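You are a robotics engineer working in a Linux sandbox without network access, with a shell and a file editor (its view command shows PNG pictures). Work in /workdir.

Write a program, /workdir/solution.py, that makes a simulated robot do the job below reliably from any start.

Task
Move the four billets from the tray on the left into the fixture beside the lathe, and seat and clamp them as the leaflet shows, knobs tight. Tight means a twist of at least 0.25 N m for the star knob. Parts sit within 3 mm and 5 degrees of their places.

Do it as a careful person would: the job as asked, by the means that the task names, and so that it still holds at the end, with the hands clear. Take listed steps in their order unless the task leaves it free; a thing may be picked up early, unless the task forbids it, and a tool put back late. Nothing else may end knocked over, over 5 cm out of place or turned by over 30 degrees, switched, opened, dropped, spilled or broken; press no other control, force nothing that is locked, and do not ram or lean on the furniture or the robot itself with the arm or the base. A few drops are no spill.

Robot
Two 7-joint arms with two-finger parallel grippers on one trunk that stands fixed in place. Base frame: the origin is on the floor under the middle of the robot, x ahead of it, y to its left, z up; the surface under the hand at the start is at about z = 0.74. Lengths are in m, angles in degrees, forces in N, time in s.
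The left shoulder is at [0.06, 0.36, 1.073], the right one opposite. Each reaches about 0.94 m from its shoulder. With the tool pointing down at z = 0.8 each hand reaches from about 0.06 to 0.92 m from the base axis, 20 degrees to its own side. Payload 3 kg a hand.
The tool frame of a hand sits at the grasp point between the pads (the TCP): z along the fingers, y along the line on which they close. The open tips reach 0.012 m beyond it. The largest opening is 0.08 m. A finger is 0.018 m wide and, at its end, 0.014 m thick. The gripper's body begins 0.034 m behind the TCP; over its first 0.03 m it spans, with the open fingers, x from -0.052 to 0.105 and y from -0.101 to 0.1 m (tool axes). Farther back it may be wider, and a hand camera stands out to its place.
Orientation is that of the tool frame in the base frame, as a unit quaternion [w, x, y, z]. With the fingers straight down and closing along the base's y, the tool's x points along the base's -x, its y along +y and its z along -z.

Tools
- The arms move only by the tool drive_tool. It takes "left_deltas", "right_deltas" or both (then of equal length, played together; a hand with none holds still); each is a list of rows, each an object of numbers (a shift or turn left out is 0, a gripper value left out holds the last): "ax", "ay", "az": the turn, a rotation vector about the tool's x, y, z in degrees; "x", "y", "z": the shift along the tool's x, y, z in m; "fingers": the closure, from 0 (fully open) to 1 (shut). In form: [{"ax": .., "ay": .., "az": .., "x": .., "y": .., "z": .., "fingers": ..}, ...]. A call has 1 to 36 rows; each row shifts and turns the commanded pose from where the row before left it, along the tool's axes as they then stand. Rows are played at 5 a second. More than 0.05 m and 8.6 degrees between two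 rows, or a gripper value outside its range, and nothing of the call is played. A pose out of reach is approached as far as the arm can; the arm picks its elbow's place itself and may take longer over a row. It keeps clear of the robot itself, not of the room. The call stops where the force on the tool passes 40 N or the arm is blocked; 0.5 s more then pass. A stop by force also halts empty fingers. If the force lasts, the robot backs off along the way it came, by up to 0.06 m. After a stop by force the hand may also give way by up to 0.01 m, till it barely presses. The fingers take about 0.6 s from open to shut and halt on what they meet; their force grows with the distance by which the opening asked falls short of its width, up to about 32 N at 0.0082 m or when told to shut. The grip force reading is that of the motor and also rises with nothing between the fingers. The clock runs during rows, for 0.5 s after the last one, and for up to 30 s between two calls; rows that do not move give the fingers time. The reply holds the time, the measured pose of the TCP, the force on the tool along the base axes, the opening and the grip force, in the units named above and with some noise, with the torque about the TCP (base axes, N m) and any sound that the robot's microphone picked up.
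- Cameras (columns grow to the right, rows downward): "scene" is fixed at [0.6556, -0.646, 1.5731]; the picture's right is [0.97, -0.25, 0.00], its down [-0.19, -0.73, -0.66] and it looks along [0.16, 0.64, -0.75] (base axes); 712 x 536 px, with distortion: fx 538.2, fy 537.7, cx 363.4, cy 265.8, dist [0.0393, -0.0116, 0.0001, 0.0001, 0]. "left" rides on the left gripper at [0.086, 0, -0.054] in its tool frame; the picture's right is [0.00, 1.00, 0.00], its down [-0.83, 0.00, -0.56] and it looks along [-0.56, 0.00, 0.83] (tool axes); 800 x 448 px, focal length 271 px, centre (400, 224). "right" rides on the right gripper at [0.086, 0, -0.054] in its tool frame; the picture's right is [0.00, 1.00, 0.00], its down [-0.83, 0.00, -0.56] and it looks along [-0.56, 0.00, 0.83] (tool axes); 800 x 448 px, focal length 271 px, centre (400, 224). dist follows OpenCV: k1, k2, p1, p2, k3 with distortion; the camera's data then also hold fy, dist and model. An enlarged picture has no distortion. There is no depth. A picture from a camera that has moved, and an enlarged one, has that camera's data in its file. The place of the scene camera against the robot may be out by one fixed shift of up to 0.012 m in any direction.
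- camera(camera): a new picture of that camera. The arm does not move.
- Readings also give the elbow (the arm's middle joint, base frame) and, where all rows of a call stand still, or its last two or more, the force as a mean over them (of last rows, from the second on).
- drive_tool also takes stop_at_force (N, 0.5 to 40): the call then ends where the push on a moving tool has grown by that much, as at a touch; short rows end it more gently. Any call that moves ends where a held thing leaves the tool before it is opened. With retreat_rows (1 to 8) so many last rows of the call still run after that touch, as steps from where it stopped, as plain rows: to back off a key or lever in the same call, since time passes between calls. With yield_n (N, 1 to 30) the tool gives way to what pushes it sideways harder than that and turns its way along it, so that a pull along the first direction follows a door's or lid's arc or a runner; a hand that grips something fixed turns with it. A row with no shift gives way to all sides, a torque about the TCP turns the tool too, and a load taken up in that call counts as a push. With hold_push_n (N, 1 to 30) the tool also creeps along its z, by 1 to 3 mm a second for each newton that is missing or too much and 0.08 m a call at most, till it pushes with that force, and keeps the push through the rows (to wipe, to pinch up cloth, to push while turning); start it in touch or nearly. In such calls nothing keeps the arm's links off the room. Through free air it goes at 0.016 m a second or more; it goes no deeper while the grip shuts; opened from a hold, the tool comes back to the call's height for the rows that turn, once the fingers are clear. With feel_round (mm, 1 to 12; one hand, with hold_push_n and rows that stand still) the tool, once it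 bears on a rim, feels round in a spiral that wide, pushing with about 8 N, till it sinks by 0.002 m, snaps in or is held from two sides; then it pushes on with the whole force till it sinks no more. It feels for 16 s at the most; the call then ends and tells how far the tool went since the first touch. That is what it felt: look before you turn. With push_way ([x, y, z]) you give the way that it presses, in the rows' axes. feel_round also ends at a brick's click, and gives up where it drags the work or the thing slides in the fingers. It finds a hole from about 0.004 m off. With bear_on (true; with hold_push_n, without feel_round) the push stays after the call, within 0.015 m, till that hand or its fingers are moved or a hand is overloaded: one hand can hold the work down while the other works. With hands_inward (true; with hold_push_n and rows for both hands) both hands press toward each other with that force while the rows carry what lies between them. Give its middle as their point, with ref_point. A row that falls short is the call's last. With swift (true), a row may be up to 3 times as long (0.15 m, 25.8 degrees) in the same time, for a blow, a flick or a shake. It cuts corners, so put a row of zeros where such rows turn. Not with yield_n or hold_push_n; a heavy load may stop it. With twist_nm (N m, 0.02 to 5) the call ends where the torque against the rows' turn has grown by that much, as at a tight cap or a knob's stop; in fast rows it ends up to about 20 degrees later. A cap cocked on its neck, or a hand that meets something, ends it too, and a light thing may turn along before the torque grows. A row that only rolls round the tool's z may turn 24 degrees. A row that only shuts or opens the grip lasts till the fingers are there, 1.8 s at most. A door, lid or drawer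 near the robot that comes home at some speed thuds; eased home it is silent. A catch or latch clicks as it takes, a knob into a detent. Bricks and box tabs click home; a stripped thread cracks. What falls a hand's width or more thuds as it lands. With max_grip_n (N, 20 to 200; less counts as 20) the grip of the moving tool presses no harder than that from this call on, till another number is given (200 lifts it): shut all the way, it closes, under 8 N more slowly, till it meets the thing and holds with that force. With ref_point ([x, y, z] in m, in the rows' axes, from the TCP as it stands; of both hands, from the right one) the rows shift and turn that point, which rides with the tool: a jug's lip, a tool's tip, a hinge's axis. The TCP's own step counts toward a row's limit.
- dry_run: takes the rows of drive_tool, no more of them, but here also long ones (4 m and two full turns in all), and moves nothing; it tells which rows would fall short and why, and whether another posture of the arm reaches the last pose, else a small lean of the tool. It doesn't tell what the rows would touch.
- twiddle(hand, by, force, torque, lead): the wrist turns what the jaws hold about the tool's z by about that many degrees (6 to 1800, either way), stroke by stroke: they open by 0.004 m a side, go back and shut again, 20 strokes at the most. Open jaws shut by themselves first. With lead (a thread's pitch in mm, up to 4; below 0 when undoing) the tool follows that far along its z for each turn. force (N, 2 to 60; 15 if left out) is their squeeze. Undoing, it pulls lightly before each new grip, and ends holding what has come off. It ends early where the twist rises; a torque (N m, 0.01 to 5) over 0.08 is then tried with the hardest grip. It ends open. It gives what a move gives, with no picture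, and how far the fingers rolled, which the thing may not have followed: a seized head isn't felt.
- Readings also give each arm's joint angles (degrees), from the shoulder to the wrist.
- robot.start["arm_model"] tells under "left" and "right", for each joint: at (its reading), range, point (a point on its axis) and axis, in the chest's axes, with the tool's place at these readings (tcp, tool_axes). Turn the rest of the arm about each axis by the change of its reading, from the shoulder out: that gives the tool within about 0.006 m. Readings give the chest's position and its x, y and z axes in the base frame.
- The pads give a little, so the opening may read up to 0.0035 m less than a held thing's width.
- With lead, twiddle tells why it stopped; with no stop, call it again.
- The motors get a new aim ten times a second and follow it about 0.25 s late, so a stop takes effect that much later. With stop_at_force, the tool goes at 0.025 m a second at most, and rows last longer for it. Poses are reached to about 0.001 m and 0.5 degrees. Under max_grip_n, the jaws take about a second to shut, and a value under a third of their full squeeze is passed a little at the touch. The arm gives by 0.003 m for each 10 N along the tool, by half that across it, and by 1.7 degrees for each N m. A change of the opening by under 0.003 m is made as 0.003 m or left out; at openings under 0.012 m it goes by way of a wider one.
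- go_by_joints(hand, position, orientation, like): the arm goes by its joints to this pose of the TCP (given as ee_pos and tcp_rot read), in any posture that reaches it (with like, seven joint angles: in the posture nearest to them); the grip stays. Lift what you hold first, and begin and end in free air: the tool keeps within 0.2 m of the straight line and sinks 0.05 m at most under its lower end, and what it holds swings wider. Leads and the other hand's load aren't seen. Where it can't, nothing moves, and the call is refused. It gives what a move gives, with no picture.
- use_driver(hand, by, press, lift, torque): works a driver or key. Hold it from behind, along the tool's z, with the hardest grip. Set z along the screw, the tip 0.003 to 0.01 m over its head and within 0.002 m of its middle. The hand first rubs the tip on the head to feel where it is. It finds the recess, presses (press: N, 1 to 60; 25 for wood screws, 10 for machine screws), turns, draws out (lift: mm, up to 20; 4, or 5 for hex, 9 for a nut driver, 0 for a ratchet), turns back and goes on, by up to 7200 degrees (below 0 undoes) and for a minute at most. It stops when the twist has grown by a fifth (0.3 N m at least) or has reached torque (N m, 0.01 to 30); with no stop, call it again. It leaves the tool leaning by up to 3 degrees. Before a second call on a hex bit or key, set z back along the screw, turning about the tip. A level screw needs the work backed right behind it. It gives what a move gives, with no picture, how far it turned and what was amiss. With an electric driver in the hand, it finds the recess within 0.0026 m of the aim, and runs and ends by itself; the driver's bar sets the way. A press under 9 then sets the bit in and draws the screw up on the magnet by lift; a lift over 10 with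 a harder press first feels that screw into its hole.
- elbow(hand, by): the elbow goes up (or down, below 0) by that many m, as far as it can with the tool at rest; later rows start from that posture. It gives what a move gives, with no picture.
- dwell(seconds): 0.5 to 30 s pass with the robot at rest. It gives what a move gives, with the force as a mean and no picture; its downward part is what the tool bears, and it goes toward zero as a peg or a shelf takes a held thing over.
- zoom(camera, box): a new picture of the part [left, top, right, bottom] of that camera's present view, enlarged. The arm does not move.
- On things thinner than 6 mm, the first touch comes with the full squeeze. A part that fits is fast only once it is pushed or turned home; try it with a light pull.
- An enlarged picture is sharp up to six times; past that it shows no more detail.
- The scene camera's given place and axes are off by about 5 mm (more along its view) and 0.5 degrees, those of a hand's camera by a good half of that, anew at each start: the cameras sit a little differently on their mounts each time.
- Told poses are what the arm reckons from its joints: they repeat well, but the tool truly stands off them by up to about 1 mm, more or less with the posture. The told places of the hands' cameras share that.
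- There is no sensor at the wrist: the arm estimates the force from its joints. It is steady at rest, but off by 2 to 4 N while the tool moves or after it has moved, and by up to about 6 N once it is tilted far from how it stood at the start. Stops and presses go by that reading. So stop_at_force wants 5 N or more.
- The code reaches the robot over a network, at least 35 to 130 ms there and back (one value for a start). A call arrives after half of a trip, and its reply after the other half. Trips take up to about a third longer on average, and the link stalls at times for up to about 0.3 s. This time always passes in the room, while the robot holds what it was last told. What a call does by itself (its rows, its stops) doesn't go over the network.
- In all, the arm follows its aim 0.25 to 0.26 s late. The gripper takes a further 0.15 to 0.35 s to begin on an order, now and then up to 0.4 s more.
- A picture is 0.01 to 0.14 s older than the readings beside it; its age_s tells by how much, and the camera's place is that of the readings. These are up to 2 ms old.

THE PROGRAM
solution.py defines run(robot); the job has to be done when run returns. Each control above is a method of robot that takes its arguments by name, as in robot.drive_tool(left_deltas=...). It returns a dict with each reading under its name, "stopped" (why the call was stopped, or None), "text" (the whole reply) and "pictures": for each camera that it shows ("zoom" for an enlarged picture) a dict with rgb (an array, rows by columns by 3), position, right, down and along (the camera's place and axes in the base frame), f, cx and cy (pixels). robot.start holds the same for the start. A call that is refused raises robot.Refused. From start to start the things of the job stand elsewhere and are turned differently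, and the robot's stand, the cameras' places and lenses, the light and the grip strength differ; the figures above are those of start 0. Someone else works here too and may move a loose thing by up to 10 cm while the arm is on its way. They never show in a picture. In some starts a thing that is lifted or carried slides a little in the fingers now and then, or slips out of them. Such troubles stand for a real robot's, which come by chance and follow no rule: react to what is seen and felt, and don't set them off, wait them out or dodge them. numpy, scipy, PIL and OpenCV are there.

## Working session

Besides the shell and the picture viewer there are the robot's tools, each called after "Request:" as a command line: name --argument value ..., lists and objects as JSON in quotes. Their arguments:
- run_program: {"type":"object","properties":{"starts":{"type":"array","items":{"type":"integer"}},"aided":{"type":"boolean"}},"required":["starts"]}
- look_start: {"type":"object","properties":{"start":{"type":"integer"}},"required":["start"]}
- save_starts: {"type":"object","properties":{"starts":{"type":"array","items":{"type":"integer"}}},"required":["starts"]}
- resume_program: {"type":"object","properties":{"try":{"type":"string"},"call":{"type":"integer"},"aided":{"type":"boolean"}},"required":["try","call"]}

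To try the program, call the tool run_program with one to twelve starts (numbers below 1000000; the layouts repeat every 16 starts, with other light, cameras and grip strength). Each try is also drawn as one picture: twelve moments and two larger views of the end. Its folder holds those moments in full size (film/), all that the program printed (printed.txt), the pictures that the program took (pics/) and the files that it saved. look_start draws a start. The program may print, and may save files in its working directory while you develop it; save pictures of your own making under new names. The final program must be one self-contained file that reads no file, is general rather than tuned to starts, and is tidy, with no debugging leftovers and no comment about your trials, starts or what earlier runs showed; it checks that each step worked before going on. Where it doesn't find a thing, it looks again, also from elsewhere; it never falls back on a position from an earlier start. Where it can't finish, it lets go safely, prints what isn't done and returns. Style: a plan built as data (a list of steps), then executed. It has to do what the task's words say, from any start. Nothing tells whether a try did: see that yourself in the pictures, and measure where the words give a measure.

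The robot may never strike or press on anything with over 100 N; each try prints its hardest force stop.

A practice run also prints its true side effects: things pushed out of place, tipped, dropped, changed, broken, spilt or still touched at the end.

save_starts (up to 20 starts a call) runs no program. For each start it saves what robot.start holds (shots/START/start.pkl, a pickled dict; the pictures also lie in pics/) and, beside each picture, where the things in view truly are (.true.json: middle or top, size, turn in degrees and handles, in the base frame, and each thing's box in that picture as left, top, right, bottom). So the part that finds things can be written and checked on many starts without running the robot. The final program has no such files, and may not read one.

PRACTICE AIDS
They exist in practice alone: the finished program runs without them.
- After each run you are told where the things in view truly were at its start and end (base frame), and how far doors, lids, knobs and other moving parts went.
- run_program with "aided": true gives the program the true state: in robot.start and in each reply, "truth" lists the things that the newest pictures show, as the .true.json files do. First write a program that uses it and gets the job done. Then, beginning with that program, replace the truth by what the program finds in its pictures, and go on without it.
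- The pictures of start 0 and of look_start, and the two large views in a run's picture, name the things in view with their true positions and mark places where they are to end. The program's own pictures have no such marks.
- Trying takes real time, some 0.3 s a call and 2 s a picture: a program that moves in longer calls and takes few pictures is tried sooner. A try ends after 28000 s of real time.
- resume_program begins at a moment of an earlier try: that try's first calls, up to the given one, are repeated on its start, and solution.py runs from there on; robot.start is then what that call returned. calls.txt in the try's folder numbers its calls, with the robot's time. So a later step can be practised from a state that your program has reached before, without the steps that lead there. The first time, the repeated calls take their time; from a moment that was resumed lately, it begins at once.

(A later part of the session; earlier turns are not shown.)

```bash
cd /workdir; cat src/f_bench.py src/g_moves.py
```

```text
# ---------------------------------------------------------------- the bench

CELL, TILE, SIGHT_RANGE = 0.006, 0.06, 0.55
LOW_CLUTTER = 0.02  # the height of tray rims and the like
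BOARD_SLOPE, BOARD_HEIGHT = 2.8, 0.27  # of the standing leaflet


@dataclass(eq=False)
class Thing:
    part: Part
    pose: np.ndarray
    seated: bool = False

    @property
    def skin(self):
        return apply(self.pose, self.part.shape.skin)


def spins(part):
    """Turns about its own axis that the jaws don't tell apart, though a picture does."""
    return turns(15)[:4] if part is KNOB else [UPRIGHT]


def unspun(part, pose, like):
    """A measured pose, turned about the part's own axis to be like another, where the jaws don't mind that turn."""
    return pose if part is STRAP else pose @ frame(heading=-bearing((inverse(like) @ pose)[:3, 0]))


def looseness(part, level):
    """How far the fit of a part may stray from where it is thought to be."""
    tip = 0 if level else 8
    return [0.005, 0.005, 0.004, tip, tip, 8 if part.period or tip else 0]


class Bench:
    """What is known of the bench: the fixture, the parts, and where the top is bare."""

    def __init__(self, fixture):
        self.fixture, self.things, self.bumps = fixture, [], []
        self.level = fixture[2, 3] - PLATE[2]
        xs, ys = fixture[0, 3] + steps(0.3, CELL), fixture[1, 3] + steps(0.6, CELL)
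        self.cells = grid(xs, ys, [self.level]).reshape(len(xs), len(ys), 3)
        self.seen, self.bare, self.pale = np.zeros((3, len(xs), len(ys)), bool)
        self.clutter = self.boards = np.zeros((0, 3))

    def others(self, thing):
        return [other for other in self.things if other is not thing]

    def screens(self, but=None):
        return [(FIXTURE.solids, self.fixture)] + [(thing.part.shape.solids, thing.pose) for thing in self.others(but)]

    def obstacles(self, but=None):
        return np.vstack([apply(self.fixture, FIXTURE.skin), self.boards, *self.bumps] + [thing.skin for thing in self.others(but)])

    def missing(self, part):
        needed = sum(step.action == "seat" and step.part is part for step in PLAN)
        return needed - sum(thing.part is part for thing in self.things)

    def resting(self, part, spot, posture=UPRIGHT):
        """The pose of a part that lies on the bench, or on the fixture, with its middle over a spot."""
        skin = apply(posture, part.shape.skin)
        on_plate = (np.abs(apply(inverse(self.fixture), spot)[:2]) < np.array(PLATE[:2]) / 2).all()
        middle = (skin.min(0) + skin.max(0)) / 2
        return moved(posture, (*(spot - middle)[:2], self.level + on_plate * PLATE[2] - skin[:, 2].min()))

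    def coloured(self, pictures, part, pose):
        """Whether the upward faces of a part at a pose have its colour in any of the pictures."""
        faces = apply(pose, part.shape.skin[part.shape.normals @ pose[2, :3] > 0.6])
        seen = [(picture, faces[picture.shows(faces, self.screens())]) for picture in pictures]
        return any(len(points) > 5 and picture.has(part.colour, points).mean() > 0.4 for picture, points in seen)

    def places(self, picture, part, posture, stand):
        """Poses of a part in a posture, each with the shifts at which the picture has something of its colour."""
        shifts, probes = grid(*[steps(TILE / 2, 0.002)] * 2), ring(part.grips[0].width / 2 - 0.003, 8)
        spots = apply(self.fixture, grid(steps(0.24, TILE), steps(0.54, TILE)))
        period = part.period if abs(posture[2, 2]) > 0.99 else 360
        for spot in spots[np.linalg.norm(spots - picture.eye, axis=1) < SIGHT_RANGE]:
            crown = (*spot[:2], stand + apply(self.resting(part, spot, posture), part.shape.skin)[:, 2].max())
            likely = shifts[picture.has(part.colour, crown + shifts[:, None] + probes).mean(1) > 0.3]
            likely = likely[picture.shows(crown + likely, self.screens()[1:])]
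            for heading in range(0, period or 1, 6) if len(likely) else ():
                yield raised(self.resting(part, spot, frame(heading=heading) @ posture), stand), likely

    def seats(self, part):
        """Poses of a part that has fallen into one of its seats or stuck there, each with a few shifts."""
        shifts = grid(*[steps(0.004, 0.002)] * 2, np.arange(0, part.travel + 0.002, 0.002))
        for step, (tilt, roll), spin in itertools.product(PLAN, grid(*[steps(6, 6)] * 2)[:, :2], spins(part)):
            if step.part is part:
                yield step.seat(self.fixture) @ frame(tilt=tilt, roll=roll) @ spin, shifts

    def search(self, pictures, part, places, level):
        """Adds the missing parts of a kind that the pictures show at any of the places given for each."""
        guesses, tried = [], []
        for picture in pictures if self.missing(part) else ():
            for pose, shifts in places(picture):
                each = picture.agreement(part.shape, pose, [], shifts, most=70)
                scores = np.zeros(1) if each is None else each.mean(1)
                guesses += [(scores[best], moved(pose, shifts[best])) for best in np.argsort(-scores)[:9]
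                            if scores[best] > max(0.85 * scores.max(), 0.7 * LIKELY)]
        for _, pose in sorted(guesses, key=first, reverse=True):
            if not self.missing(part) or len(tried) > 20:
                return
            if self.vacant(part, pose) and not any(np.allclose(pose, other, atol=0.006) for other in tried):
                tried.append(pose)
                pose = fit(pictures, part.shape, pose, self.screens(), looseness(part, level))
                score = likeness(pictures, part.shape, pose, self.screens()) or 0
                if score > LIKELY and self.vacant(part, pose) and self.coloured(pictures, part, pose):
                    self.things.append(Thing(part, pose))

    def vacant(self, part, pose):
        core = apply(pose, part.shape.skin.mean(0, keepdims=True))
        return all(gaps(solids, at, core) > 0.004 for solids, at in self.screens()[1:])

    def take_stock(self, pictures, thorough):
        """Drops the loose parts that the pictures don't bear out, and looks for those that are missing."""
        for thing in [thing for thing in self.things if not thing.seated]:
            score = likeness(pictures, thing.part.shape, thing.pose, self.screens(thing))
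            if score is not None and score < 0.8 * LIKELY:
                self.things.remove(thing)
        for part in PARTS:
            self.search(pictures, part, lambda picture: self.places(picture, part, UPRIGHT, part.stands[0]), level=True)
        for part in PARTS if thorough else ():
            ways = [(posture, stand) for posture in (UPRIGHT, *part.falls) for stand in part.stands]
            self.search(pictures, part, lambda picture: itertools.chain(
                self.seats(part), *[self.places(picture, part, *way) for way in ways]), level=False)

    def chart(self, pictures):
        """Marks where the pictures show bare wood, low clutter and standing boards."""
        cells = self.cells.reshape(-1, 3)
        seen, bare, pale = np.zeros((3, len(cells)), bool)
        for picture in pictures:
            shown, tone = picture.shows(cells, self.screens()), picture.colours(cells) / WOOD + 1e-3
            seen |= shown
            bare |= shown & (tone.max(1) < 1.22 * tone.min(1)) & (tone.min(1) > 0.4) & (tone.max(1) < 1.6)
            pale |= shown & picture.has(PALE, cells)
        for known, news in ((self.seen, seen), (self.bare, bare), (self.pale, pale)):
            known.flat[seen] = news[seen]
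        taken = cv2.morphologyEx(np.uint8(self.seen & ~self.bare), cv2.MORPH_OPEN, np.ones((2, 2)), anchor=(0, 0))
        rims = (cv2.dilate(taken, None) > 0) & (cv2.dilate(np.uint8(self.bare), None, iterations=2) > 0)
        self.clutter = self.cells[self.seen & ~self.bare & rims] + LOW_CLUTTER * UP
        board = cv2.morphologyEx(np.uint8(self.pale), cv2.MORPH_OPEN, np.ones((3, 3)))
        board = cv2.morphologyEx(board, cv2.MORPH_CLOSE, np.ones((11, 11)))
        inset = CELL * cv2.distanceTransform(board, cv2.DIST_L2, 5)
        self.boards = (self.cells + np.minimum(BOARD_SLOPE * inset, BOARD_HEIGHT)[..., None] * UP)[inset > 0.015]

    def free_spots(self, arms, but):
        """A few bare spots with room round them that both arms reach."""
        cells = self.cells.reshape(-1, 3)
        room = CELL * cv2.distanceTransform(np.uint8(self.bare), cv2.DIST_L2, 5).ravel()
        for solids, pose in self.screens(but):
            room = np.minimum(room, gaps(solids, raised(pose, -0.01), cells))
        farthest = np.max([np.linalg.norm((cells - arm.shoulder)[:, :2], axis=1) for arm in arms], 0)
        merit = np.where(room > 0.04, 1 + np.minimum(room, 0.065) - 0.5 * np.maximum(farthest - 0.72, 0), 0)
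        spots = []
        while len(spots) < 4 and merit.max() > 0:
            spots.append(cells[merit.argmax()])
            merit[np.linalg.norm(cells - spots[-1], axis=1) < 0.08] = 0
        return spots

    def gap(self, shape, pose, points):
        """The room between a shape at a pose and the nearest of these points or the bench."""
        skin = apply(pose, shape.skin)
        near = points[((points > skin.min(0) - 0.03) & (points < skin.max(0) + 0.03)).all(1)]
        near = near[gaps(shape.solids.max(0, keepdims=True), pose, near) < 0.03]
        return gaps(shape.solids, pose, near).min(initial=skin[:, 2].min() - self.level)

    def arm_gap(self, arm, hand, pose, points):
        wrist = arm.wrist(pose)
        nearest = np.linalg.norm(points - wrist, axis=1).min(initial=wrist[2] - self.level)
        return min(self.gap(hand, pose, points), nearest - WRIST_RADIUS)

    def route(self, arm, goal):
        """Corners of a way up, across and down to a goal that stays in reach and clear of everything."""
        load = arm.load
        hand, points = Hand(arm.read("grip_width")), np.vstack([self.obstacles(load and load.thing), self.clutter])
        low, high = sorted((arm.pose[2, 3], goal[2, 3]))
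        for height in [*np.arange(high, high + 0.25, 0.015), *np.arange(high - 0.015, low - 0.015, -0.015)]:
            start, end = (raised(pose, max(height - pose[2, 3], 0)) for pose in (arm.pose, goal))
            slack = max(min(arm.slack(start), arm.slack(end), 0.01) - 0.001, 0)
            for by in (0, 0.07, 0.14, 0.21):
                corners = [start, arm.drawn_in(start, by), arm.drawn_in(end, by), end]
                path = [start] + [pose for a, b in zip(corners, corners[1:]) for pose in arm.line(a, b, 0.015)]
                if (arm.slack(np.array(path)).min() > slack
                        and all(self.arm_gap(arm, hand, pose, points) > 0.015 for pose in path)
                        and all(self.gap(load.thing.part.shape, pose @ load.held, points) > 0.015 for pose in path if load)):
                    return corners + [goal]
        raise Trouble(f"the {arm.name} arm has no free way")


# ---------------------------------------------------------------- choosing how to move a part

SPARE_TO_TAKE, SPARE_TO_LET_GO = 0.014, 0.008  # opening of the jaws beyond a part's width
STOPOVERS = [[UPRIGHT], turns(45) @ LYING]  # postures in which a part may be put down to be taken anew
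SET_DOWN_GAP = 0.002
GOOD_ENOUGH, DETOUR = 0.12, 0.35  # the merit that ends the search for a better way, and what a stopover leaves of it


@dataclass
class Move:
    merit: float
    arm: Arm
    thing: Thing
    width: float  # between the jaws
    held: np.ndarray  # the part's pose in the hand
    start: np.ndarray  # the part's pose where it is taken
    target: np.ndarray  # and where it is let go
    final: bool


def stances(part, pose, holds):
    """The hand's poses on a part: for each hold, one for each of the part's turns."""
    if 3 < lean(pose) < 177 and not part.period or 45 < lean(pose) < 135 and part is KNOB:
        pose = pose @ frame(heading=bearing(pose[2, :3]))
    return pose @ part.turns @ holds[:, None]


def best_stance(bench, arm, options, opening, points):
    """The merit and the pose of the best of these hand poses for reach and for room."""
    hand, ease, best = Hand(opening), arm.comfort(options), (0.0, None)
    for index in np.argsort(-ease):
        if ease[index] <= best[0]:
            break
        room = np.clip((bench.arm_gap(arm, hand, options[index], points) - 0.0005) / 0.008, 0, 1)
        tidy = room and np.clip(bench.gap(hand, options[index], bench.clutter) / 0.004, 0.1, 1)
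        best = max(best, (ease[index] * room * tidy, options[index]), key=first)
    return best


def best_move(bench, arms, thing, targets, final):
    """The best move of a thing to a target, which is given for each arm; None if there is none."""
    part, best = thing.part, Move(0.0, *[None] * 7)
    without = bench.obstacles(thing)
    everything = np.vstack([without, thing.skin])
    for grip, (arm, target) in itertools.product(part.grips[:1] if final else part.grips, zip(arms, targets)):
        picks, puts = stances(part, thing.pose, grip.holds), stances(part, target, grip.holds)
        bounds = arm.comfort(picks).max(1) * arm.comfort(puts).max(1)
        for index in np.argsort(-bounds):
            if bounds[index] <= best.merit:
                break
            take, pick = best_stance(bench, arm, picks[index], grip.width + SPARE_TO_TAKE, everything)
            if take > best.merit:
                leave, put = best_stance(bench, arm, puts[index], grip.width + SPARE_TO_LET_GO, without)
                if take * leave > best.merit:
                    held = inverse(grip.holds[index])
                    best = Move(take * leave, arm, thing, grip.width, held, pick @ held, put @ held, final)
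    return best if best.merit else None


def next_move(bench, arms, things, seats, stopovers=STOPOVERS):
    """The move that brings one of these things to a seat, or else the first move of a way there; None if there is none."""
    best = max((best_move(bench, arms, thing, seats, final=True) for thing in things), key=merit_of)
    for count, postures in enumerate(stopovers):
        if best and (best.merit > GOOD_ENOUGH or count and lean(best.start) < 45):
            break
        for thing in things:
            for spot, posture in itertools.product(bench.free_spots(arms, thing), postures):
                target = raised(bench.resting(thing.part, spot, posture), SET_DOWN_GAP)
                move = best_move(bench, arms, thing, [target] * len(arms), final=False)
                if DETOUR * merit_of(move) > merit_of(best):
                    laid_out, thing.pose = thing.pose, move.target
                    then = next_move(bench, arms, [thing], seats, stopovers[:count])
                    thing.pose = laid_out
                    move.merit *= DETOUR * merit_of(then)
                    best = max(best, move, key=merit_of)
                    if move.merit > DETOUR * GOOD_ENOUGH:
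                        break
    return best


def merit_of(move):
    return move.merit if move else 0.0
```

```bash
cd /workdir; cat src/h_job.py; cat tmp/devwrap.py; cat build.sh; cat tmp/ed.py
```

```text
# ---------------------------------------------------------------- doing the job

TABLE_HEIGHT = 0.74
FIXTURE_VIEWS = [(0.24, 65, -5), (0.28, 0, 15), (0.26, 0, -20), (0.24, -60, -10), (0.24, -115, 0)]  # away, swing, tilt
SURVEY_VIEWS = [(0.36, 0, -15), (0.30, -50, -15), (0.32, 45, -10), (0.26, -10, 5), (0.30, -100, -20)]
CLOSE_VIEW = (0.17, 0, 5)
ATTEMPTS = 10
HOLD_SPREAD = [0.0025, 0.0018, 0.002, 0.5, 3, 3]


class Job:
    def __init__(self, robot):
        self.robot = robot
        self.arms = [Arm(robot, "right"), Arm(robot, "left")]
        self.bench = None
        self.views = itertools.cycle(SURVEY_VIEWS)
        self.focus = None  # where the part in work was last known to be

    # ---- getting about

    def go(self, arm, goal):
        for other in self.arms:
            if other is not arm and distance(other.pose, other.rest) > 0.01:
                self.go_alone(other, other.rest)
        self.go_alone(arm, goal)

    def go_alone(self, arm, goal):
        up, *across, down = self.bench.route(arm, goal) if self.bench else [arm.pose, goal, goal]
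        arm.travel((up, 0.08), *[(corner, 0.16 if arm.load else 0.22) for corner in across], (down, 0.08))

    def view(self, arm, target, view):
        self.go(arm, arm.viewpoint(target, *view))
        return arm.look()

    def nearest_arm(self, spot):
        return min(self.arms, key=lambda arm: np.linalg.norm(arm.shoulder - spot))

    # ---- finding things

    def find_fixture(self):
        height = TABLE_HEIGHT + PLATE[2]
        at_start = (arm.picture(self.robot.start["pictures"][arm.name]) for arm in self.arms)
        elsewhere = (self.view(arm, np.array([0.75, aside * arm.side, height]), view)
                     for view in SURVEY_VIEWS[:3] for arm in self.arms for aside in (0.1, 0.35))
        for picture in itertools.chain(at_start, elsewhere):
            fixture = find_fixture(picture, height)
            if fixture is not None:
                return fixture
        raise Trouble("the fixture is nowhere to be seen")

    def calibrate(self, arm, rough):
        """Finds the fixture exactly, together with the place and the colour cast of the arm's camera."""
        for extra in (0.0, 0.04):
            pictures = [self.view(arm, rough[:3, 3], (away + extra, swing, tilt)) for away, swing, tilt in FIXTURE_VIEWS]
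            fixture = reconcile(pictures, rough)
            if all((likeness([picture], FIXTURE, fixture, []) or 0) > LIKELY for picture in pictures):
                around = apply(fixture, ring(0.17, 72) - PLATE[2] * UP)
                wood = np.vstack([picture.colours(around)[picture.shows(around, [(FIXTURE.solids, fixture)])]
                                  for picture in pictures])
                arm.fixture, arm.mount, arm.balance = fixture, pictures[0].mount, arm.balance * WOOD / np.median(wood, 0)
                for picture in pictures:
                    picture.balance = arm.balance
                return pictures
        raise Trouble(f"the {arm.name} camera's pictures of the fixture do not agree")

    def side_of(self, arm):
        return self.bench.fixture[:3, 3] + (0, 0.27 * arm.side, -0.01)

    def prepare(self):
        rough = self.find_fixture()
        close, wide = [], []
        for arm in self.arms:
            arm.set_fingers(OPENING)
            close += self.calibrate(arm, rough)
            self.bench = Bench(arm.fixture)
            wide += [self.view(arm, self.side_of(arm), view) for view in SURVEY_VIEWS[:2]]
        self.bench.take_stock(wide, thorough=False)
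        self.bench.chart(close + wide)
        self.look_round([])

    def look_round(self, spots):
        """Looks at these spots, and then elsewhere for as long as any part is missing."""
        elsewhere = [self.side_of(arm) for arm in self.arms] + [self.bench.fixture[:3, 3]]
        for count, spot in enumerate(spots + elsewhere):
            if count >= len(spots) and not any(self.bench.missing(part) for part in PARTS):
                return
            arm = self.nearest_arm(spot)
            pictures = [self.view(arm, spot, next(self.views)) for _ in range(2)]
            self.bench.take_stock(pictures, thorough=True)
            self.bench.chart(pictures)

    def check_on(self, arm, thing, level):
        """Measures a thing that lies near where it is thought to be."""
        part = thing.part
        shifts = grid(*[steps(0.008, 0.001)] * 2, [0] if level else (0, 0.003, 0.006, 0.009))
        score, pose = locate(arm.look(), part.shape, thing.pose @ spins(part), shifts, self.bench.screens(thing),
                             looseness(part, level))
        if score < 0.9 * LIKELY:
            self.bench.things.remove(thing)
            raise Trouble(f"the {part.name} is not where it should be")
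        thing.pose = pose

    def check_hold(self, arm):
        """Measures how the part sits in the jaws; gives the shift by which the same picture corrects the fixture."""
        move, hand, picture = arm.load, arm.measured(), arm.look()
        part, screens = move.thing.part, self.bench.screens(move.thing)
        poses = [hand @ frame(tilt=tilt) @ move.held @ spin for tilt in steps(12, 3) for spin in spins(part)]
        slides = np.arange(-0.004, 0.012, 0.0005)[:, None] * -hand[2, :3]
        score, pose = locate(picture, part.shape, poses, slides, screens, HOLD_SPREAD, hand[:3, :3])
        if score < 0.8 * LIKELY:
            raise Trouble(f"the {part.name} does not sit in the jaws as it should")
        move.held = inverse(hand) @ unspun(part, pose, hand @ move.held)
        fixture = fit([picture], FIXTURE, arm.fixture, screens[1:] + [(part.shape.solids, pose)], [0.002] * 3 + [0] * 3)
        return (fixture - arm.fixture)[:3, 3]

    def is_at(self, arm, thing, step):
        self.check_on(arm, thing, level=False)
        seat = step.seat(arm.fixture)
        askew = wrapped(angles(thing.pose)[0] - angles(seat)[0], 180) if thing.part is STRAP else 0
        return distance(thing.pose, seat) < 0.0028 and lean(thing.pose) < 4 and abs(askew) < 4

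    # ---- moving parts

    def reach_down(self, arm, grasp, what):
        """Lowers the open hand on to a part, and remembers the place of anything that it meets instead."""
        arm.travel((raised(grasp, 0.025), 0.05))
        if arm.feel(grasp, 10) > 0.003:
            tips = grid([0], (arm.read("grip_width") / 2 + 0.007) * np.array([-1, 1]), [-0.012])
            self.bench.bumps.append(apply(arm.measured(), tips))
            raise Trouble(f"the hand met something on its way to the {what.name}")
        arm.travel((grasp, 0.03))

    def take(self, move):
        """Tells whether the thing was still there to be taken as planned."""
        arm, thing, part = move.arm, move.thing, move.thing.part
        thing.pose, self.focus = move.start, move.start[:3, 3]
        arm.set_fingers(move.width + SPARE_TO_TAKE)
        self.go(arm, raised(move.start @ inverse(move.held), 0.05))
        self.check_on(arm, thing, level=lean(thing.pose) < 0.5)
        if distance(thing.pose, move.start) > 0.004:
            return False
        self.reach_down(arm, unspun(part, thing.pose, move.start) @ inverse(move.held), part)
        if abs(arm.set_fingers(0) - move.width) > 0.004:
            raise Trouble(f"the jaws did not close on the {part.name}")
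        arm.load = move
        self.bench.bumps.clear()
        return True

    def lower(self, move):
        """Brings the held part over its target, lines it up and lowers it."""
        arm, part = move.arm, move.thing.part
        travel = part.travel - part.drop if move.final else 0.004
        for _ in range(3):
            over = raised(move.target @ inverse(move.held), travel + 0.008)
            self.go(arm, over) if distance(arm.pose, over) > 0.001 else None
            self.focus = move.target[:3, 3]
            shift = self.check_hold(arm)
            put = moved(move.target, shift * move.final) @ inverse(move.held)
            hand = Hand(move.width + SPARE_TO_LET_GO)
            if not arm.comfort(put) or self.bench.arm_gap(arm, hand, put, self.bench.obstacles(move.thing)) < -0.002:
                raise Trouble(f"the {part.name} has slid too far in the jaws")
            arm.settle(raised(put, travel + 0.003))
            there = arm.ease_down(put)
            if abs(arm.read("grip_width") - move.width) > 0.004:
                raise Trouble(f"the {part.name} has slipped out")
            if there:
                return
            arm.travel((raised(arm.pose, put[2, 3] + travel + 0.008 - arm.pose[2, 3]), 0.03))
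        raise Trouble(f"the {part.name} does not go in")

    def let_go(self, arm, pose):
        arm.set_fingers(arm.load.width + SPARE_TO_LET_GO)
        arm.load.thing.pose, arm.load = pose, None
        arm.travel((raised(arm.pose, 0.05), 0.06))

    def seat(self, step):
        """Makes one move toward seating a part; tells whether it is seated."""
        part, seat = step.part, step.seat(self.bench.fixture)
        loose = [thing for thing in self.bench.things if thing.part is part and not thing.seated]
        if not loose:
            raise Trouble(f"no {part.name} is to be seen")
        thing = min(loose, key=lambda thing: distance(thing.pose, seat))
        if distance(thing.pose, seat) < 0.004:
            arm = self.nearest_arm(seat[:3, 3])
            self.go(arm, arm.viewpoint(seat[:3, 3], *CLOSE_VIEW))
            thing.seated = self.is_at(arm, thing, step)
            if thing.seated:
                return True
        seats = [raised(step.seat(arm.fixture), part.drop) for arm in self.arms]
        move = next_move(self.bench, self.arms, [thing] if distance(thing.pose, seat) < 0.07 else loose, seats)
        if not move:
            self.bench.bumps.clear()
            raise Trouble(f"no hand can bring a {part.name} to its place")
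        if not self.take(move):
            return False
        self.lower(move)
        self.let_go(move.arm, raised(move.target, -part.drop if move.final else -SET_DOWN_GAP))
        move.thing.seated = move.final and self.is_at(move.arm, move.thing, step)
        return move.thing.seated

    def tighten(self, step):
        """Runs a knob down its stud until it twice meets the twist; tells whether it ends tight on its strap."""
        thing = min(self.bench.things, key=lambda thing: distance(thing.pose, step.seat(self.bench.fixture)))
        grip, points = KNOB.grips[0], self.bench.obstacles(thing)
        holds = np.array([frame((0, 0, -grip.depth), tilt=tilt) for tilt in (0, 1.5)])
        options = []
        for arm in self.arms:
            upright = frame((*step.seat(arm.fixture)[:2, 3], thing.pose[2, 3]), angles(thing.pose)[0])
            poses = np.vstack(stances(KNOB, upright, holds))
            options.append((*best_stance(self.bench, arm, poses, grip.width + SPARE_TO_TAKE, points), arm))
        merit, grasp, arm = max(options, key=first)
        if not merit:
            raise Trouble("no hand can get at the star knob")
        self.focus = grasp[:3, 3]
        arm.set_fingers(grip.width + SPARE_TO_TAKE)
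        self.go(arm, raised(grasp, 0.025))
        self.reach_down(arm, grasp, KNOB)
        stops, lowest = 0, step.seat(arm.fixture)[2, 3] - grip.depth
        for twist in TWISTS:
            arm.travel((frame((*grasp[:2, 3], max(arm.pose[2, 3], lowest)), angles(arm.pose)[0] if stops else angles(grasp)[0],
                              angles(grasp)[1]), 0.03))
            stops = stops + 1 if arm.twiddle(720 if twist == TWISTS[0] else 120, twist) else 0
            if stops == 2:
                break
        arm.travel((raised(arm.pose, 0.05), 0.06))
        thing.pose = step.seat(arm.fixture)
        return self.is_at(arm, thing, step) and stops == 2

    # ---- when things go wrong

    def free_hands(self):
        """Sets down what a hand still holds, and lifts the hands clear."""
        for arm in self.arms:
            if arm.load and abs(arm.set_fingers(0) - arm.load.width) < 0.004:
                self.set_down(arm)
            elif arm.load:
                self.bench.things.remove(arm.load.thing)
                self.focus, arm.load = arm.pose[:3, 3], None
            if distance(arm.pose, arm.rest) > 0.01:
                arm.set_fingers(arm.read("grip_width") + SPARE_TO_LET_GO)
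                self.go_alone(arm, arm.rest)

    def set_down(self, arm):
        """Puts the held part on a free spot, upright if it can be, or else back where it came from."""
        move = arm.load
        part, points = move.thing.part, self.bench.obstacles(move.thing)
        put = move.start @ inverse(move.held)
        for postures in reversed(STOPOVERS):
            poses = [stances(part, raised(self.bench.resting(part, spot, posture), SET_DOWN_GAP), inverse(move.held)[None])[0]
                     for spot in self.bench.free_spots(self.arms, move.thing) for posture in postures]
            merit, pose = best_stance(self.bench, arm, np.vstack(poses or [[put]]), move.width + SPARE_TO_LET_GO, points)
            put = pose if merit else put
        self.focus = put[:3, 3]
        self.go(arm, raised(put, 0.015))
        arm.feel(raised(put, -0.003), 7)
        self.let_go(arm, put @ move.held)

    def carry_out(self, step):
        troubled = False
        for _ in range(ATTEMPTS):
            try:
                if troubled:
                    self.free_hands()
                    self.look_round([self.focus * [1, 1, 0] + self.bench.fixture[2, 3] * UP])
                    troubled = False
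                if getattr(self, step.action)(step):
                    return
            except Trouble as trouble:
                print(f"{step}: {trouble}")
                troubled = True
        raise Trouble(f"could not {step}")


def run(robot):
    job, to_do = Job(robot), list(PLAN)
    try:
        job.prepare()
        while to_do:
            job.carry_out(to_do[0])
            print(f"done: {to_do.pop(0)}")
    except (Trouble, robot.Refused) as trouble:
        print(f"Stopping: {trouble}")
        print("Not done: " + "; ".join(map(str, to_do)))
    for _ in range(3):
        try:
            job.free_hands()
            return
        except (Trouble, robot.Refused) as trouble:
            print(f"The hands are not clear yet: {trouble}")


# ======================================================== DEV ONLY
import pickle as _pk, time as _tm, traceback as _tb
np.set_printoptions(suppress=True, linewidth=200, precision=1)
_T = open('trace.txt', 'w'); _S = open('looks.pkl', 'wb'); _G = dict(job=None, truth=[], t=0, calls=0, n=0, t0=_tm.time())
def _log(*a): print(f"[{_G['calls']} {_G['t']:.0f}s {_tm.time()-_G['t0']:.0f}r]", *a, file=_T, flush=True)
def _p(pose): return f"{pose[:3,3]*1000} {angles(pose)}"
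class _R:
    def __init__(s, r): s.r = r; s.start = r.start; s.Refused = r.Refused
    def __getattr__(s, k):
        def f(**kw):
            _G['calls'] += 1
            out = getattr(s.r, k)(**kw)
            _G['t'] = out.get('time', _G['t']); _G['truth'] = out.get('truth', _G['truth'])
            if out.get('stopped'): _log('   stop', k, out['stopped'][:150])
            if 'sound' in out or 'heard' in out.get('text', '') or 'thud' in out.get('text', ''): _log('   SOUND', out.get('sound') or out['text'][-200:])
            return out
        return f
def _truth(part, pose):
    c = apply(pose, (part.shape.skin.min(0) + part.shape.skin.max(0)) / 2)
    ts = [t for t in _G['truth'] if t['name'] == part.name]
    if not ts: return ''
    t = min(ts, key=lambda t: np.linalg.norm(t['centre'] - c))
    return f"err {(c - t['centre'])*1000} ttilt {t['tilt']}"
def _wrap(cls, name, after=None, before=None):
    old = getattr(cls, name)
    def new(self, *a, **k):
        if before: before(self, *a, **k)
        r = old(self, *a, **k)
        if after: after(r, self, *a, **k)
        return r
    setattr(cls, name, new)
def _keep(r, arm, shot):
    b = _G['job'].bench; _G['n'] += 1
    meta = {k: v for k, v in shot.items() if k != 'rgb'}
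    _pk.dump(dict(n=_G['n'], call=_G['calls'], hand=arm.name, meta=meta, png=cv2.imencode('.png', shot['rgb'])[1], mount=arm.mount, balance=arm.balance,
                  pose=arm.measured(), width=arm.read('grip_width'), fixture=arm.fixture, truth=_G['truth'],
                  load=arm.load and (arm.load.thing.part.name, arm.load.held),
                  things=b and [(t.part.name, t.pose, t.seated) for t in b.things]), _S); _S.flush()
_wrap(Arm, 'picture', _keep)
_wrap(Job, '__init__', lambda r, j, robot: _G.update(job=j))
_wrap(Job, 'calibrate', lambda r, j, arm, rough: _log('cal', arm.name, _p(arm.fixture), 'mount', arm.mount[:3, 3] * 1000, [round(likeness([p], FIXTURE, arm.fixture, []), 2) for p in r]))
def _stock(r, b, pictures, thorough):
    _log('stock', thorough, 'missing', [(p.name, b.missing(p)) for p in PARTS if b.missing(p)])
    for t in b.things:
        if not t.seated: _log('     ', t.part.name, _p(t.pose))
_wrap(Bench, 'take_stock', _stock)
def _chart(r, b, pictures): _pk.dump((b.cells, b.seen, b.bare, b.pale, b.clutter, b.boards), open('chart.pkl', 'wb'))
_wrap(Bench, 'chart', _chart)
def _move(j, m):
    pick, put = m.start @ inverse(m.held), m.target @ inverse(m.held)
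    _log('MOVE', m.arm.name, m.thing.part.name, 'final' if m.final else 'relay', round(m.merit, 2), f'w{m.width*1000:.0f} lean {lean(m.start):.0f}>{lean(m.target):.0f}', 'pick', _p(pick), f'sl {m.arm.slack(pick)*1000:.0f}', 'put', _p(put), f'sl {m.arm.slack(put)*1000:.0f}')
_wrap(Job, 'take', lambda r, j, m: _log('  took', r, m.arm.read('grip_width'), m.arm.read('grasp_force')), _move)
_locate = locate
def locate(*a, **k):
    r = _locate(*a, **k); _G['score'] = r[0]; return r
_wrap(Job, 'check_on', lambda r, j, arm, t, level: _log('  on', f"{_G['score']:.2f}", _p(t.pose), _truth(t.part, t.pose)))
_wrap(Job, 'check_hold', lambda r, j, arm: _log('  hold', f"{_G['score']:.2f}", 'loc', r * 1000, 'shift', (arm.load.held - _G['held'])[:3, 3] * 1000, 'turn', Rotation.from_matrix((arm.load.held @ inverse(_G['held']))[:3, :3]).as_rotvec(degrees=True), _truth(arm.load.thing.part, arm.measured() @ arm.load.held)),
      lambda j, arm: _G.update(held=arm.load.held))
_wrap(Arm, 'feel', lambda r, arm, goal, force: _log('  feel', force, 'left', (arm.measured()[:3, 3] - goal[:3, 3]) * 1000, 'F', np.array(arm.read('contact_force'))))
_wrap(Arm, 'twiddle', lambda r, arm, d, tw: _log('  twiddle', d, tw, r, _p(arm.pose), arm.reading['text'][:0]))
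_wrap(Job, 'is_at', lambda r, j, arm, t, step: _log('  is_at', r, _p(inverse(step.seat(arm.fixture)) @ t.pose)))
def _ease0(arm, goal): _G['c0'] = _G['calls']; _G['n0'] = len(arm.line(arm.pose, goal, 0.0025))
_wrap(Arm, 'ease_down', lambda r, arm, goal: _log('  ease', r, 'probes', _G['calls'] - _G['c0'] - _G['n0'], 'left', (arm.measured()[:3, 3] - goal[:3, 3]) * 1000, 'cmd', (arm.pose[:3, 3] - goal[:3, 3]) * 1000), _ease0)
_print = print
def print(*a, **k):
    if k: return _print(*a, **k)
    _log('##', *a, f"(score {_G.get('score', 0):.2f})")
    if not str(a[0]).startswith('done'): _print(*a)
_run = run
def run(robot):
    try: _run(_R(robot))
    except Exception: _log(_tb.format_exc()); _print(_tb.format_exc()[-900:])
    _print(f"calls {_G['calls']} pics {_G['n']} sim {_G['t']:.0f}s real {_tm.time() - _G['t0']:.0f}s")
#!/bin/bash
# build.sh [dev]  -> solution.py
cd /workdir
cat src/?_*.py > solution.py
if [ "$1" = dev ]; then cat tmp/devwrap.py >> solution.py; fi
python -c "import ast;ast.parse(open('solution.py').read())"; wc -l solution.py
def sub(f,a,b):
    f='/workdir/src/'+f; s=open(f).read(); assert s.count(a)==1,(f,a,s.count(a)); open(f,'w').write(s.replace(a,b))
def between(f,a,b,new):
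    f='/workdir/src/'+f; s=open(f).read(); i=s.index(a); j=s.index(b,i) if b else len(s); open(f,'w').write(s[:i]+new+s[j:])
```

```bash
cd /workdir; cat tmp/dev.py tmp/t10.py tmp/t12.py tmp/t8.py; ls runs shots | head -80
```

```text
import pickle,time,sys,glob
exec(''.join(open(f).read() for f in sorted(glob.glob('/workdir/src/?_*.py'))))
np.set_printoptions(suppress=True,linewidth=200,precision=2)
def pic(l,mount=np.eye(4),bal=np.full(3,1/255)): return Picture(l['pic'],mount,bal,(Hand(l['width']).in_view,l['pose']))
def draw(p,items,zoom=1,crop=None):
    im=(255*(p.rgb/255.)**0.6).astype(np.uint8)
    im=cv2.resize(im,None,fx=zoom,fy=zoom,interpolation=cv2.INTER_CUBIC)
    for shape,pose,screens in items:
        pts,_=p.edges(shape,pose,screens)
        for u,v in (p.project(apply(pose,pts))+.5)*zoom-.5: cv2.circle(im,(int(round(u)),int(round(v))),1 if zoom>1 else 0,(0,255,0),-1)
    if crop:
        c=(p.project(apply(items[0][1],[0,0,-.012]))*zoom).astype(int); w,h=crop
        im=cv2.getRectSubPix(im,(w,h),(float(c[0]),float(c[1])))
    return im
def save(ims,cols,name='a'):
    while len(ims)%cols: ims.append(0*ims[0])
    cv2.imwrite(f'/workdir/tmp/{name}.png',np.vstack([np.hstack(ims[i:i+cols]) for i in range(0,len(ims),cols)])[:,:,::-1])
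PN={p.name:p for p in PARTS}
def tpose(t): return frame((*t['centre'][:2],t['foot_top_z'][1]),t['yaw']+(-15 if 'knob' in t['name'] else 90))
class Fake:
    def __init__(s,st): s.start=st

def looks(run):
    f=open(glob.glob(f'/workdir/runs/{run}*/looks.pkl')[0] if not run.endswith('pkl') else run,'rb'); out={}
    while True:
        try: l=pickle.load(f)
        except EOFError: return out
        out[l['call']]=l
def lpic(l):
    shot=dict(l['meta'],rgb=cv2.imdecode(l['png'],1))
    return Picture(shot,l['mount'],l['balance'],(Hand(l['width']).in_view,l['pose']))
def lbench(l):
    b=Bench(l['fixture']); b.things=[Thing(PN[n],p,s) for n,p,s in l['things']]; return b
# kinematic dry test of the whole plan with truth poses, charts from the start pictures
exec(open('/workdir/tmp/dev.py').read())
import json,os
def truth_of(s):
    T={}
    for f in glob.glob(f'/workdir/shots/{s}/pics/*.true.json'):
        d=json.load(open(f))
        for t in (d if isinstance(d,list) else d.get('things',d.get('truth'))):
            if t['name'] in PN: T[(t['name'],tuple(np.round(t['centre'],3)))]=t
    return list(T.values())
def setup(s):
    st=pickle.load(open(f'/workdir/shots/{s}/start.pkl','rb'))
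    job=Job(Fake(st)); fx=frame((.78,-.05,.77))
    job.bench=b=Bench(fx)
    b.things=[Thing(PN[t['name']],tpose(t)) for t in truth_of(s)]
    if os.path.exists(f'/workdir/tmp/chart{s+32}.pkl'):
        _,b.seen,b.bare,b.pale,b.clutter,b.boards=pickle.load(open(f'/workdir/tmp/chart{s+32}.pkl','rb'))
    else:
        ps=[a.picture(st['pictures'][a.name]) for a in job.arms]
        for p in ps:
            around = apply(fx, ring(0.17, 72) - PLATE[2] * UP)
            p.balance=p.balance*WOOD/np.median(p.colours(around)[p.shows(around,[(FIXTURE.solids,fx)])],0)
        b.chart(ps)
    for a in job.arms:
        a.fixture=fx; a.reading=dict(st); a.pose=a.rest
        a.measured=(lambda a=a:a.pose)
        def follow(poses,a=a,**o):
            job.rows+=len(poses)
            if poses: a.pose=poses[-1]
            m=min([a.slack(p) for p in poses],default=1)
            if m<0: print('   !! slack',m)
        a.follow=follow
        def sf(o,a=a):
            a.reading[a.name+'_grip_width']=o or (a.load.width if a.load else job.w); a.reading[a.name+'_grasp_force']=0 if o else 25
            return o or (a.load.width if a.load else job.w)
        a.set_fingers=sf
        a.twiddle=lambda d,t:True
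    job.rows=0
    job.check_on=lambda *a,**k:None; job.check_hold=lambda a:np.zeros(3)
    return job
if __name__=='__main__':
  for s in [int(a) for a in sys.argv[1:]] or range(16):
    job=setup(s); t=time.time(); out=[]
    take=job.take
    def tk(m):
        job.w=m.width; pick=m.start@inverse(m.held); put=m.target@inverse(m.held)
        out.append(f"{m.arm.name[0]}{'' if m.final else '*'}{m.merit:.2f}/{angles(pick)[1]:.0f}")
        return take(m)
    job.take=tk
    print(s,len(job.bench.things),end=' ')
    for step in PLAN:
        job.cur=step.part
        try:
            for k in range(3):
                if getattr(job,step.action)(step): break
            else: out.append('LOOP')
        except Trouble as e: out.append(f'<{step}: {e}>'); break
    print(' '.join(out),'rows',job.rows,round(time.time()-t),'s',flush=True)
# righting plans for fallen parts at random places
exec(open('/workdir/tmp/t10.py').read().split("if __name__")[0])
rng=np.random.default_rng(int(sys.argv[1]))
for step in [PLAN[i] for i in map(int,sys.argv[2].split(','))]:
  for posture in step.part.falls:
    for k in range(int(sys.argv[3])):
        job=setup(rng.choice([0,1,3,6,9,12])); b=job.bench; job.w=0
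        for s in PLAN[:PLAN.index(step)]:
            if s.action=='seat':
                t=next(t for t in b.things if t.part is s.part and not t.seated); t.pose=s.seat(b.fixture); t.seated=True
        loose=[t for t in b.things if t.part is step.part and not t.seated]
        th=loose[0]
        for t in loose[1:]: b.things.remove(t)
        while True:
            spot=th.pose[:3,3]+[*rng.normal(0,.035,2),0]
            pose=b.resting(th.part,spot,frame(heading=rng.uniform(0,360))@posture)
            if b.gap(th.part.shape,raised(pose,.004),np.vstack([b.obstacles(th),b.clutter]))>0.002 and pose[2,3]<.83: break
        th.pose=pose; out=[]; take=job.take
        def tk(m):
            job.w=m.width; pick=m.start@inverse(m.held); put=m.target@inverse(m.held)
            out.append(f"{m.arm.name[0]}{'' if m.final else '*'}{m.merit:.2f} w{m.width*1000:.0f} {angles(pick)[1]:.0f}>{angles(put)[1]:.0f};")
            return take(m)
        job.take=tk; t=time.time()
        try:
            for k in range(5):
                if job.seat(step): break
            else: out.append('LOOP')
        except Trouble as e: out.append(f'<{e}>')
        print(step.place,step.part.name[:11],f'lean {lean(posture):.0f}',spot[:2].round(2),f'h{bearing(pose[:3,2]):.0f}',*out,f'{time.time()-t:.0f}s',flush=True)
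exec(open('/workdir/tmp/dev.py').read())
starts=[int(a) for a in sys.argv[1:]] or [32,33,35,38,41,44]
for s in starts:
    st,LOG=pickle.load(open(f'/workdir/runs/019_start{s}/log.pkl','rb'))
    job=Job(Fake(st))
    q={h:[l for l in LOG if l['hand']==h] for h in('left','right')}
    def view(arm,target,v):
        l=q[arm.name].pop(0)
        return pic(l,arm.mount,arm.balance)
    job.view=view
    job.look_round=lambda spots:None
    for a in job.arms: a.set_fingers=lambda o:None
    t=time.time()
    job.prepare()
    print(s,'prepare',round(time.time()-t,1),'missing',[(p.name,job.bench.missing(p)) for p in PARTS if job.bench.missing(p)], job.arms[0].balance*255, job.arms[1].balance*255)
    T={}
    for l in LOG:
        for tt in l['truth']:
            if tt['name'] in PN: T[(tt['name'],tuple(np.round(tt['centre'],3)))]=tt
    errs=[]
    for th in job.bench.things:
        c=min([tpose(tt) for tt in T.values() if tt['name']==th.part.name],key=lambda p:distance(p,th.pose))
        errs.append(round(distance(c,th.pose)*1000,1))
    print('  errs',errs)
    b=job.bench
    im=np.zeros((*b.seen.shape,3),np.uint8); im[b.seen]=(90,90,90); im[b.bare]=(160,140,100); im[b.pale&~b.bare]=(255,255,255)
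    def ij(p): return np.round((p[:,:2]-b.cells[0,0,:2])/CELL).astype(int)
    im2=im.copy()
    i=ij(b.clutter); im2[i[:,0],i[:,1]]=(255,0,0)
    if len(b.boards): i=ij(b.boards); im2[i[:,0],i[:,1]]=np.c_[0*b.boards[:,2],0*b.boards[:,2],100+np.clip((b.boards[:,2]-.74)/.27,0,1)*155]
    for th in b.things: i=ij(th.skin); im2[i[:,0],i[:,1]]=(0,255,0)
    sp=b.free_spots(job.arms,None); print('  spots',np.array(sp)[:,:2].round(3).tolist())
    i=ij(np.array(sp)); im2[i[:,0],i[:,1]]=(255,255,0)
    out=np.hstack([im[::-1,::-1],im2[::-1,::-1]])
    cv2.imwrite(f'/workdir/tmp/chart{s}.png',cv2.resize(out,None,fx=3,fy=3,interpolation=cv2.INTER_NEAREST)[:,:,::-1])
    pickle.dump((b.cells,b.seen,b.bare,b.pale,b.clutter,b.boards),open(f'/workdir/tmp/chart{s}.pkl','wb'))
cv2.imwrite('/workdir/tmp/a.png',np.vstack([cv2.imread(f'/workdir/tmp/chart{s}.png') for s in starts]))
runs:
002_start0
003_start0
004_start0
005_start0
006_start0
007_start0
008_start0
009_start0
010_start0
011_start0
012_start0
012_start1
012_start2
012_start3
012_start4
012_start5
013_start16
014_start16
015_start16
016_start16
017_start16
018_start16
019_start32
019_start33
019_start35
019_start38
019_start41
019_start44
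020_start3
021_start3
022_start3
022_start9

shots:
0
1
10
11
12
13
14
15
2
3
4
5
6
7
8
9
```

```bash
cd /workdir; timeout 500 python -m cProfile -s cumtime tmp/t10.py 1 2>&1 | head -50
```

```text
1 12 r0.08/18 l0.30/8 r0.24/12 l*0.04/34 r0.50/-0 l0.52/22 l0.83/0 l*0.20/0 r0.69/10 l0.69/12 r0.07/8 r0.05/0 r0.72/8 r0.81/0 rows 1427 48 s
         8265826 function calls (8223621 primitive calls) in 48.484 seconds

   Ordered by: cumulative time

   ncalls  tottime  percall  cumtime  percall filename:lineno(function)
    515/1    0.026    0.000   48.486   48.486 {built-in method builtins.exec}
        1    0.000    0.000   48.486   48.486 t10.py:1(<module>)
       14    0.000    0.000   47.752    3.411 <string>:1121(seat)
    28/14    0.001    0.000   43.981    3.141 <string>:921(next_move)
       61    0.021    0.000   43.291    0.710 <string>:901(best_move)
     4026    0.178    0.000   42.895    0.011 <string>:889(best_stance)
    59799    4.912    0.000   38.240    0.001 <string>:832(gap)
    37874    1.402    0.000   37.365    0.001 <string>:839(arm_gap)
35109/9148    0.027    0.000   35.359    0.004 {built-in method builtins.max}
       63    0.000    0.000   35.350    0.561 <string>:923(<genexpr>)
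   119694    7.238    0.000   27.939    0.000 <string>:98(gaps)
   778573   27.632    0.000   27.632    0.000 {method 'reduce' of 'numpy.ufunc' objects}
   243775    0.111    0.000   17.602    0.000 {method 'max' of 'numpy.ndarray' objects}
   243775    0.061    0.000   17.491    0.000 _methods.py:41(_amax)
    59825    0.032    0.000    4.781    0.000 {method 'all' of 'numpy.ndarray' objects}
    60365    0.020    0.000    4.749    0.000 _methods.py:66(_all)
    95112    0.750    0.000    4.607    0.000 _linalg.py:2623(norm)
       30    0.000    0.000    3.718    0.124 <string>:966(go)
       38    0.001    0.000    3.718    0.098 <string>:972(go_alone)
       38    0.006    0.000    3.656    0.096 <string>:844(route)
      322    0.002    0.000    3.451    0.011 {built-in method builtins.all}
       14    0.001    0.000    3.294    0.235 <string>:1094(lower)
     5459    0.004    0.000    2.969    0.001 <string>:856(<genexpr>)
   337215    0.132    0.000    1.834    0.000 {method 'min' of 'numpy.ndarray' objects}
   337215    0.076    0.000    1.701    0.000 _methods.py:45(_amin)
       71    0.004    0.000    1.698    0.024 __init__.py:1(<module>)
   119917    0.092    0.000    1.416    0.000 <string>:50(inverse)
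   119917    0.597    0.000    1.309    0.000 _linalg.py:557(inv)
   181010    1.228    0.000    1.249    0.000 <string>:46(apply)
     4348    0.184    0.000    1.044    0.000 <string>:573(comfort)
    44001    0.312    0.000    0.768    0.000 <string>:558(wrist)
        8    0.009    0.001    0.684    0.085 <string>:818(free_spots)
    627/4    0.003    0.000    0.598    0.150 <frozen importlib._bootstrap>:1349(_find_and_load)
    625/4    0.002    0.000    0.598    0.149 <frozen importlib._bootstrap>:1304(_find_and_load_unlocked)
    598/5    0.002    0.000    0.597    0.119 <frozen importlib._bootstrap>:911(_load_unlocked)
    488/5    0.001    0.000    0.597    0.119 <frozen importlib._bootstrap_external>:1017(exec_module)
   1468/9    0.002    0.000    0.596    0.066 <frozen importlib._bootstrap>:480(_call_with_frames_removed)
     4078    0.115    0.000    0.532    0.000 <string>:522(__init__)
     1626    0.003    0.000    0.480    0.000 <string>:857(<genexpr>)
       14    0.000    0.000    0.469    0.034 t10.py:45(tk)
       14    0.000    0.000    0.468    0.033 <string>:1078(take)
    48855    0.110    0.000    0.424    0.000 <string>:54(unit)
   499/98    0.001    0.000    0.342    0.003 {built-in method builtins.__import__}
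    59830    0.071    0.000    0.340    0.000 fromnumeric.py:2241(clip)
```

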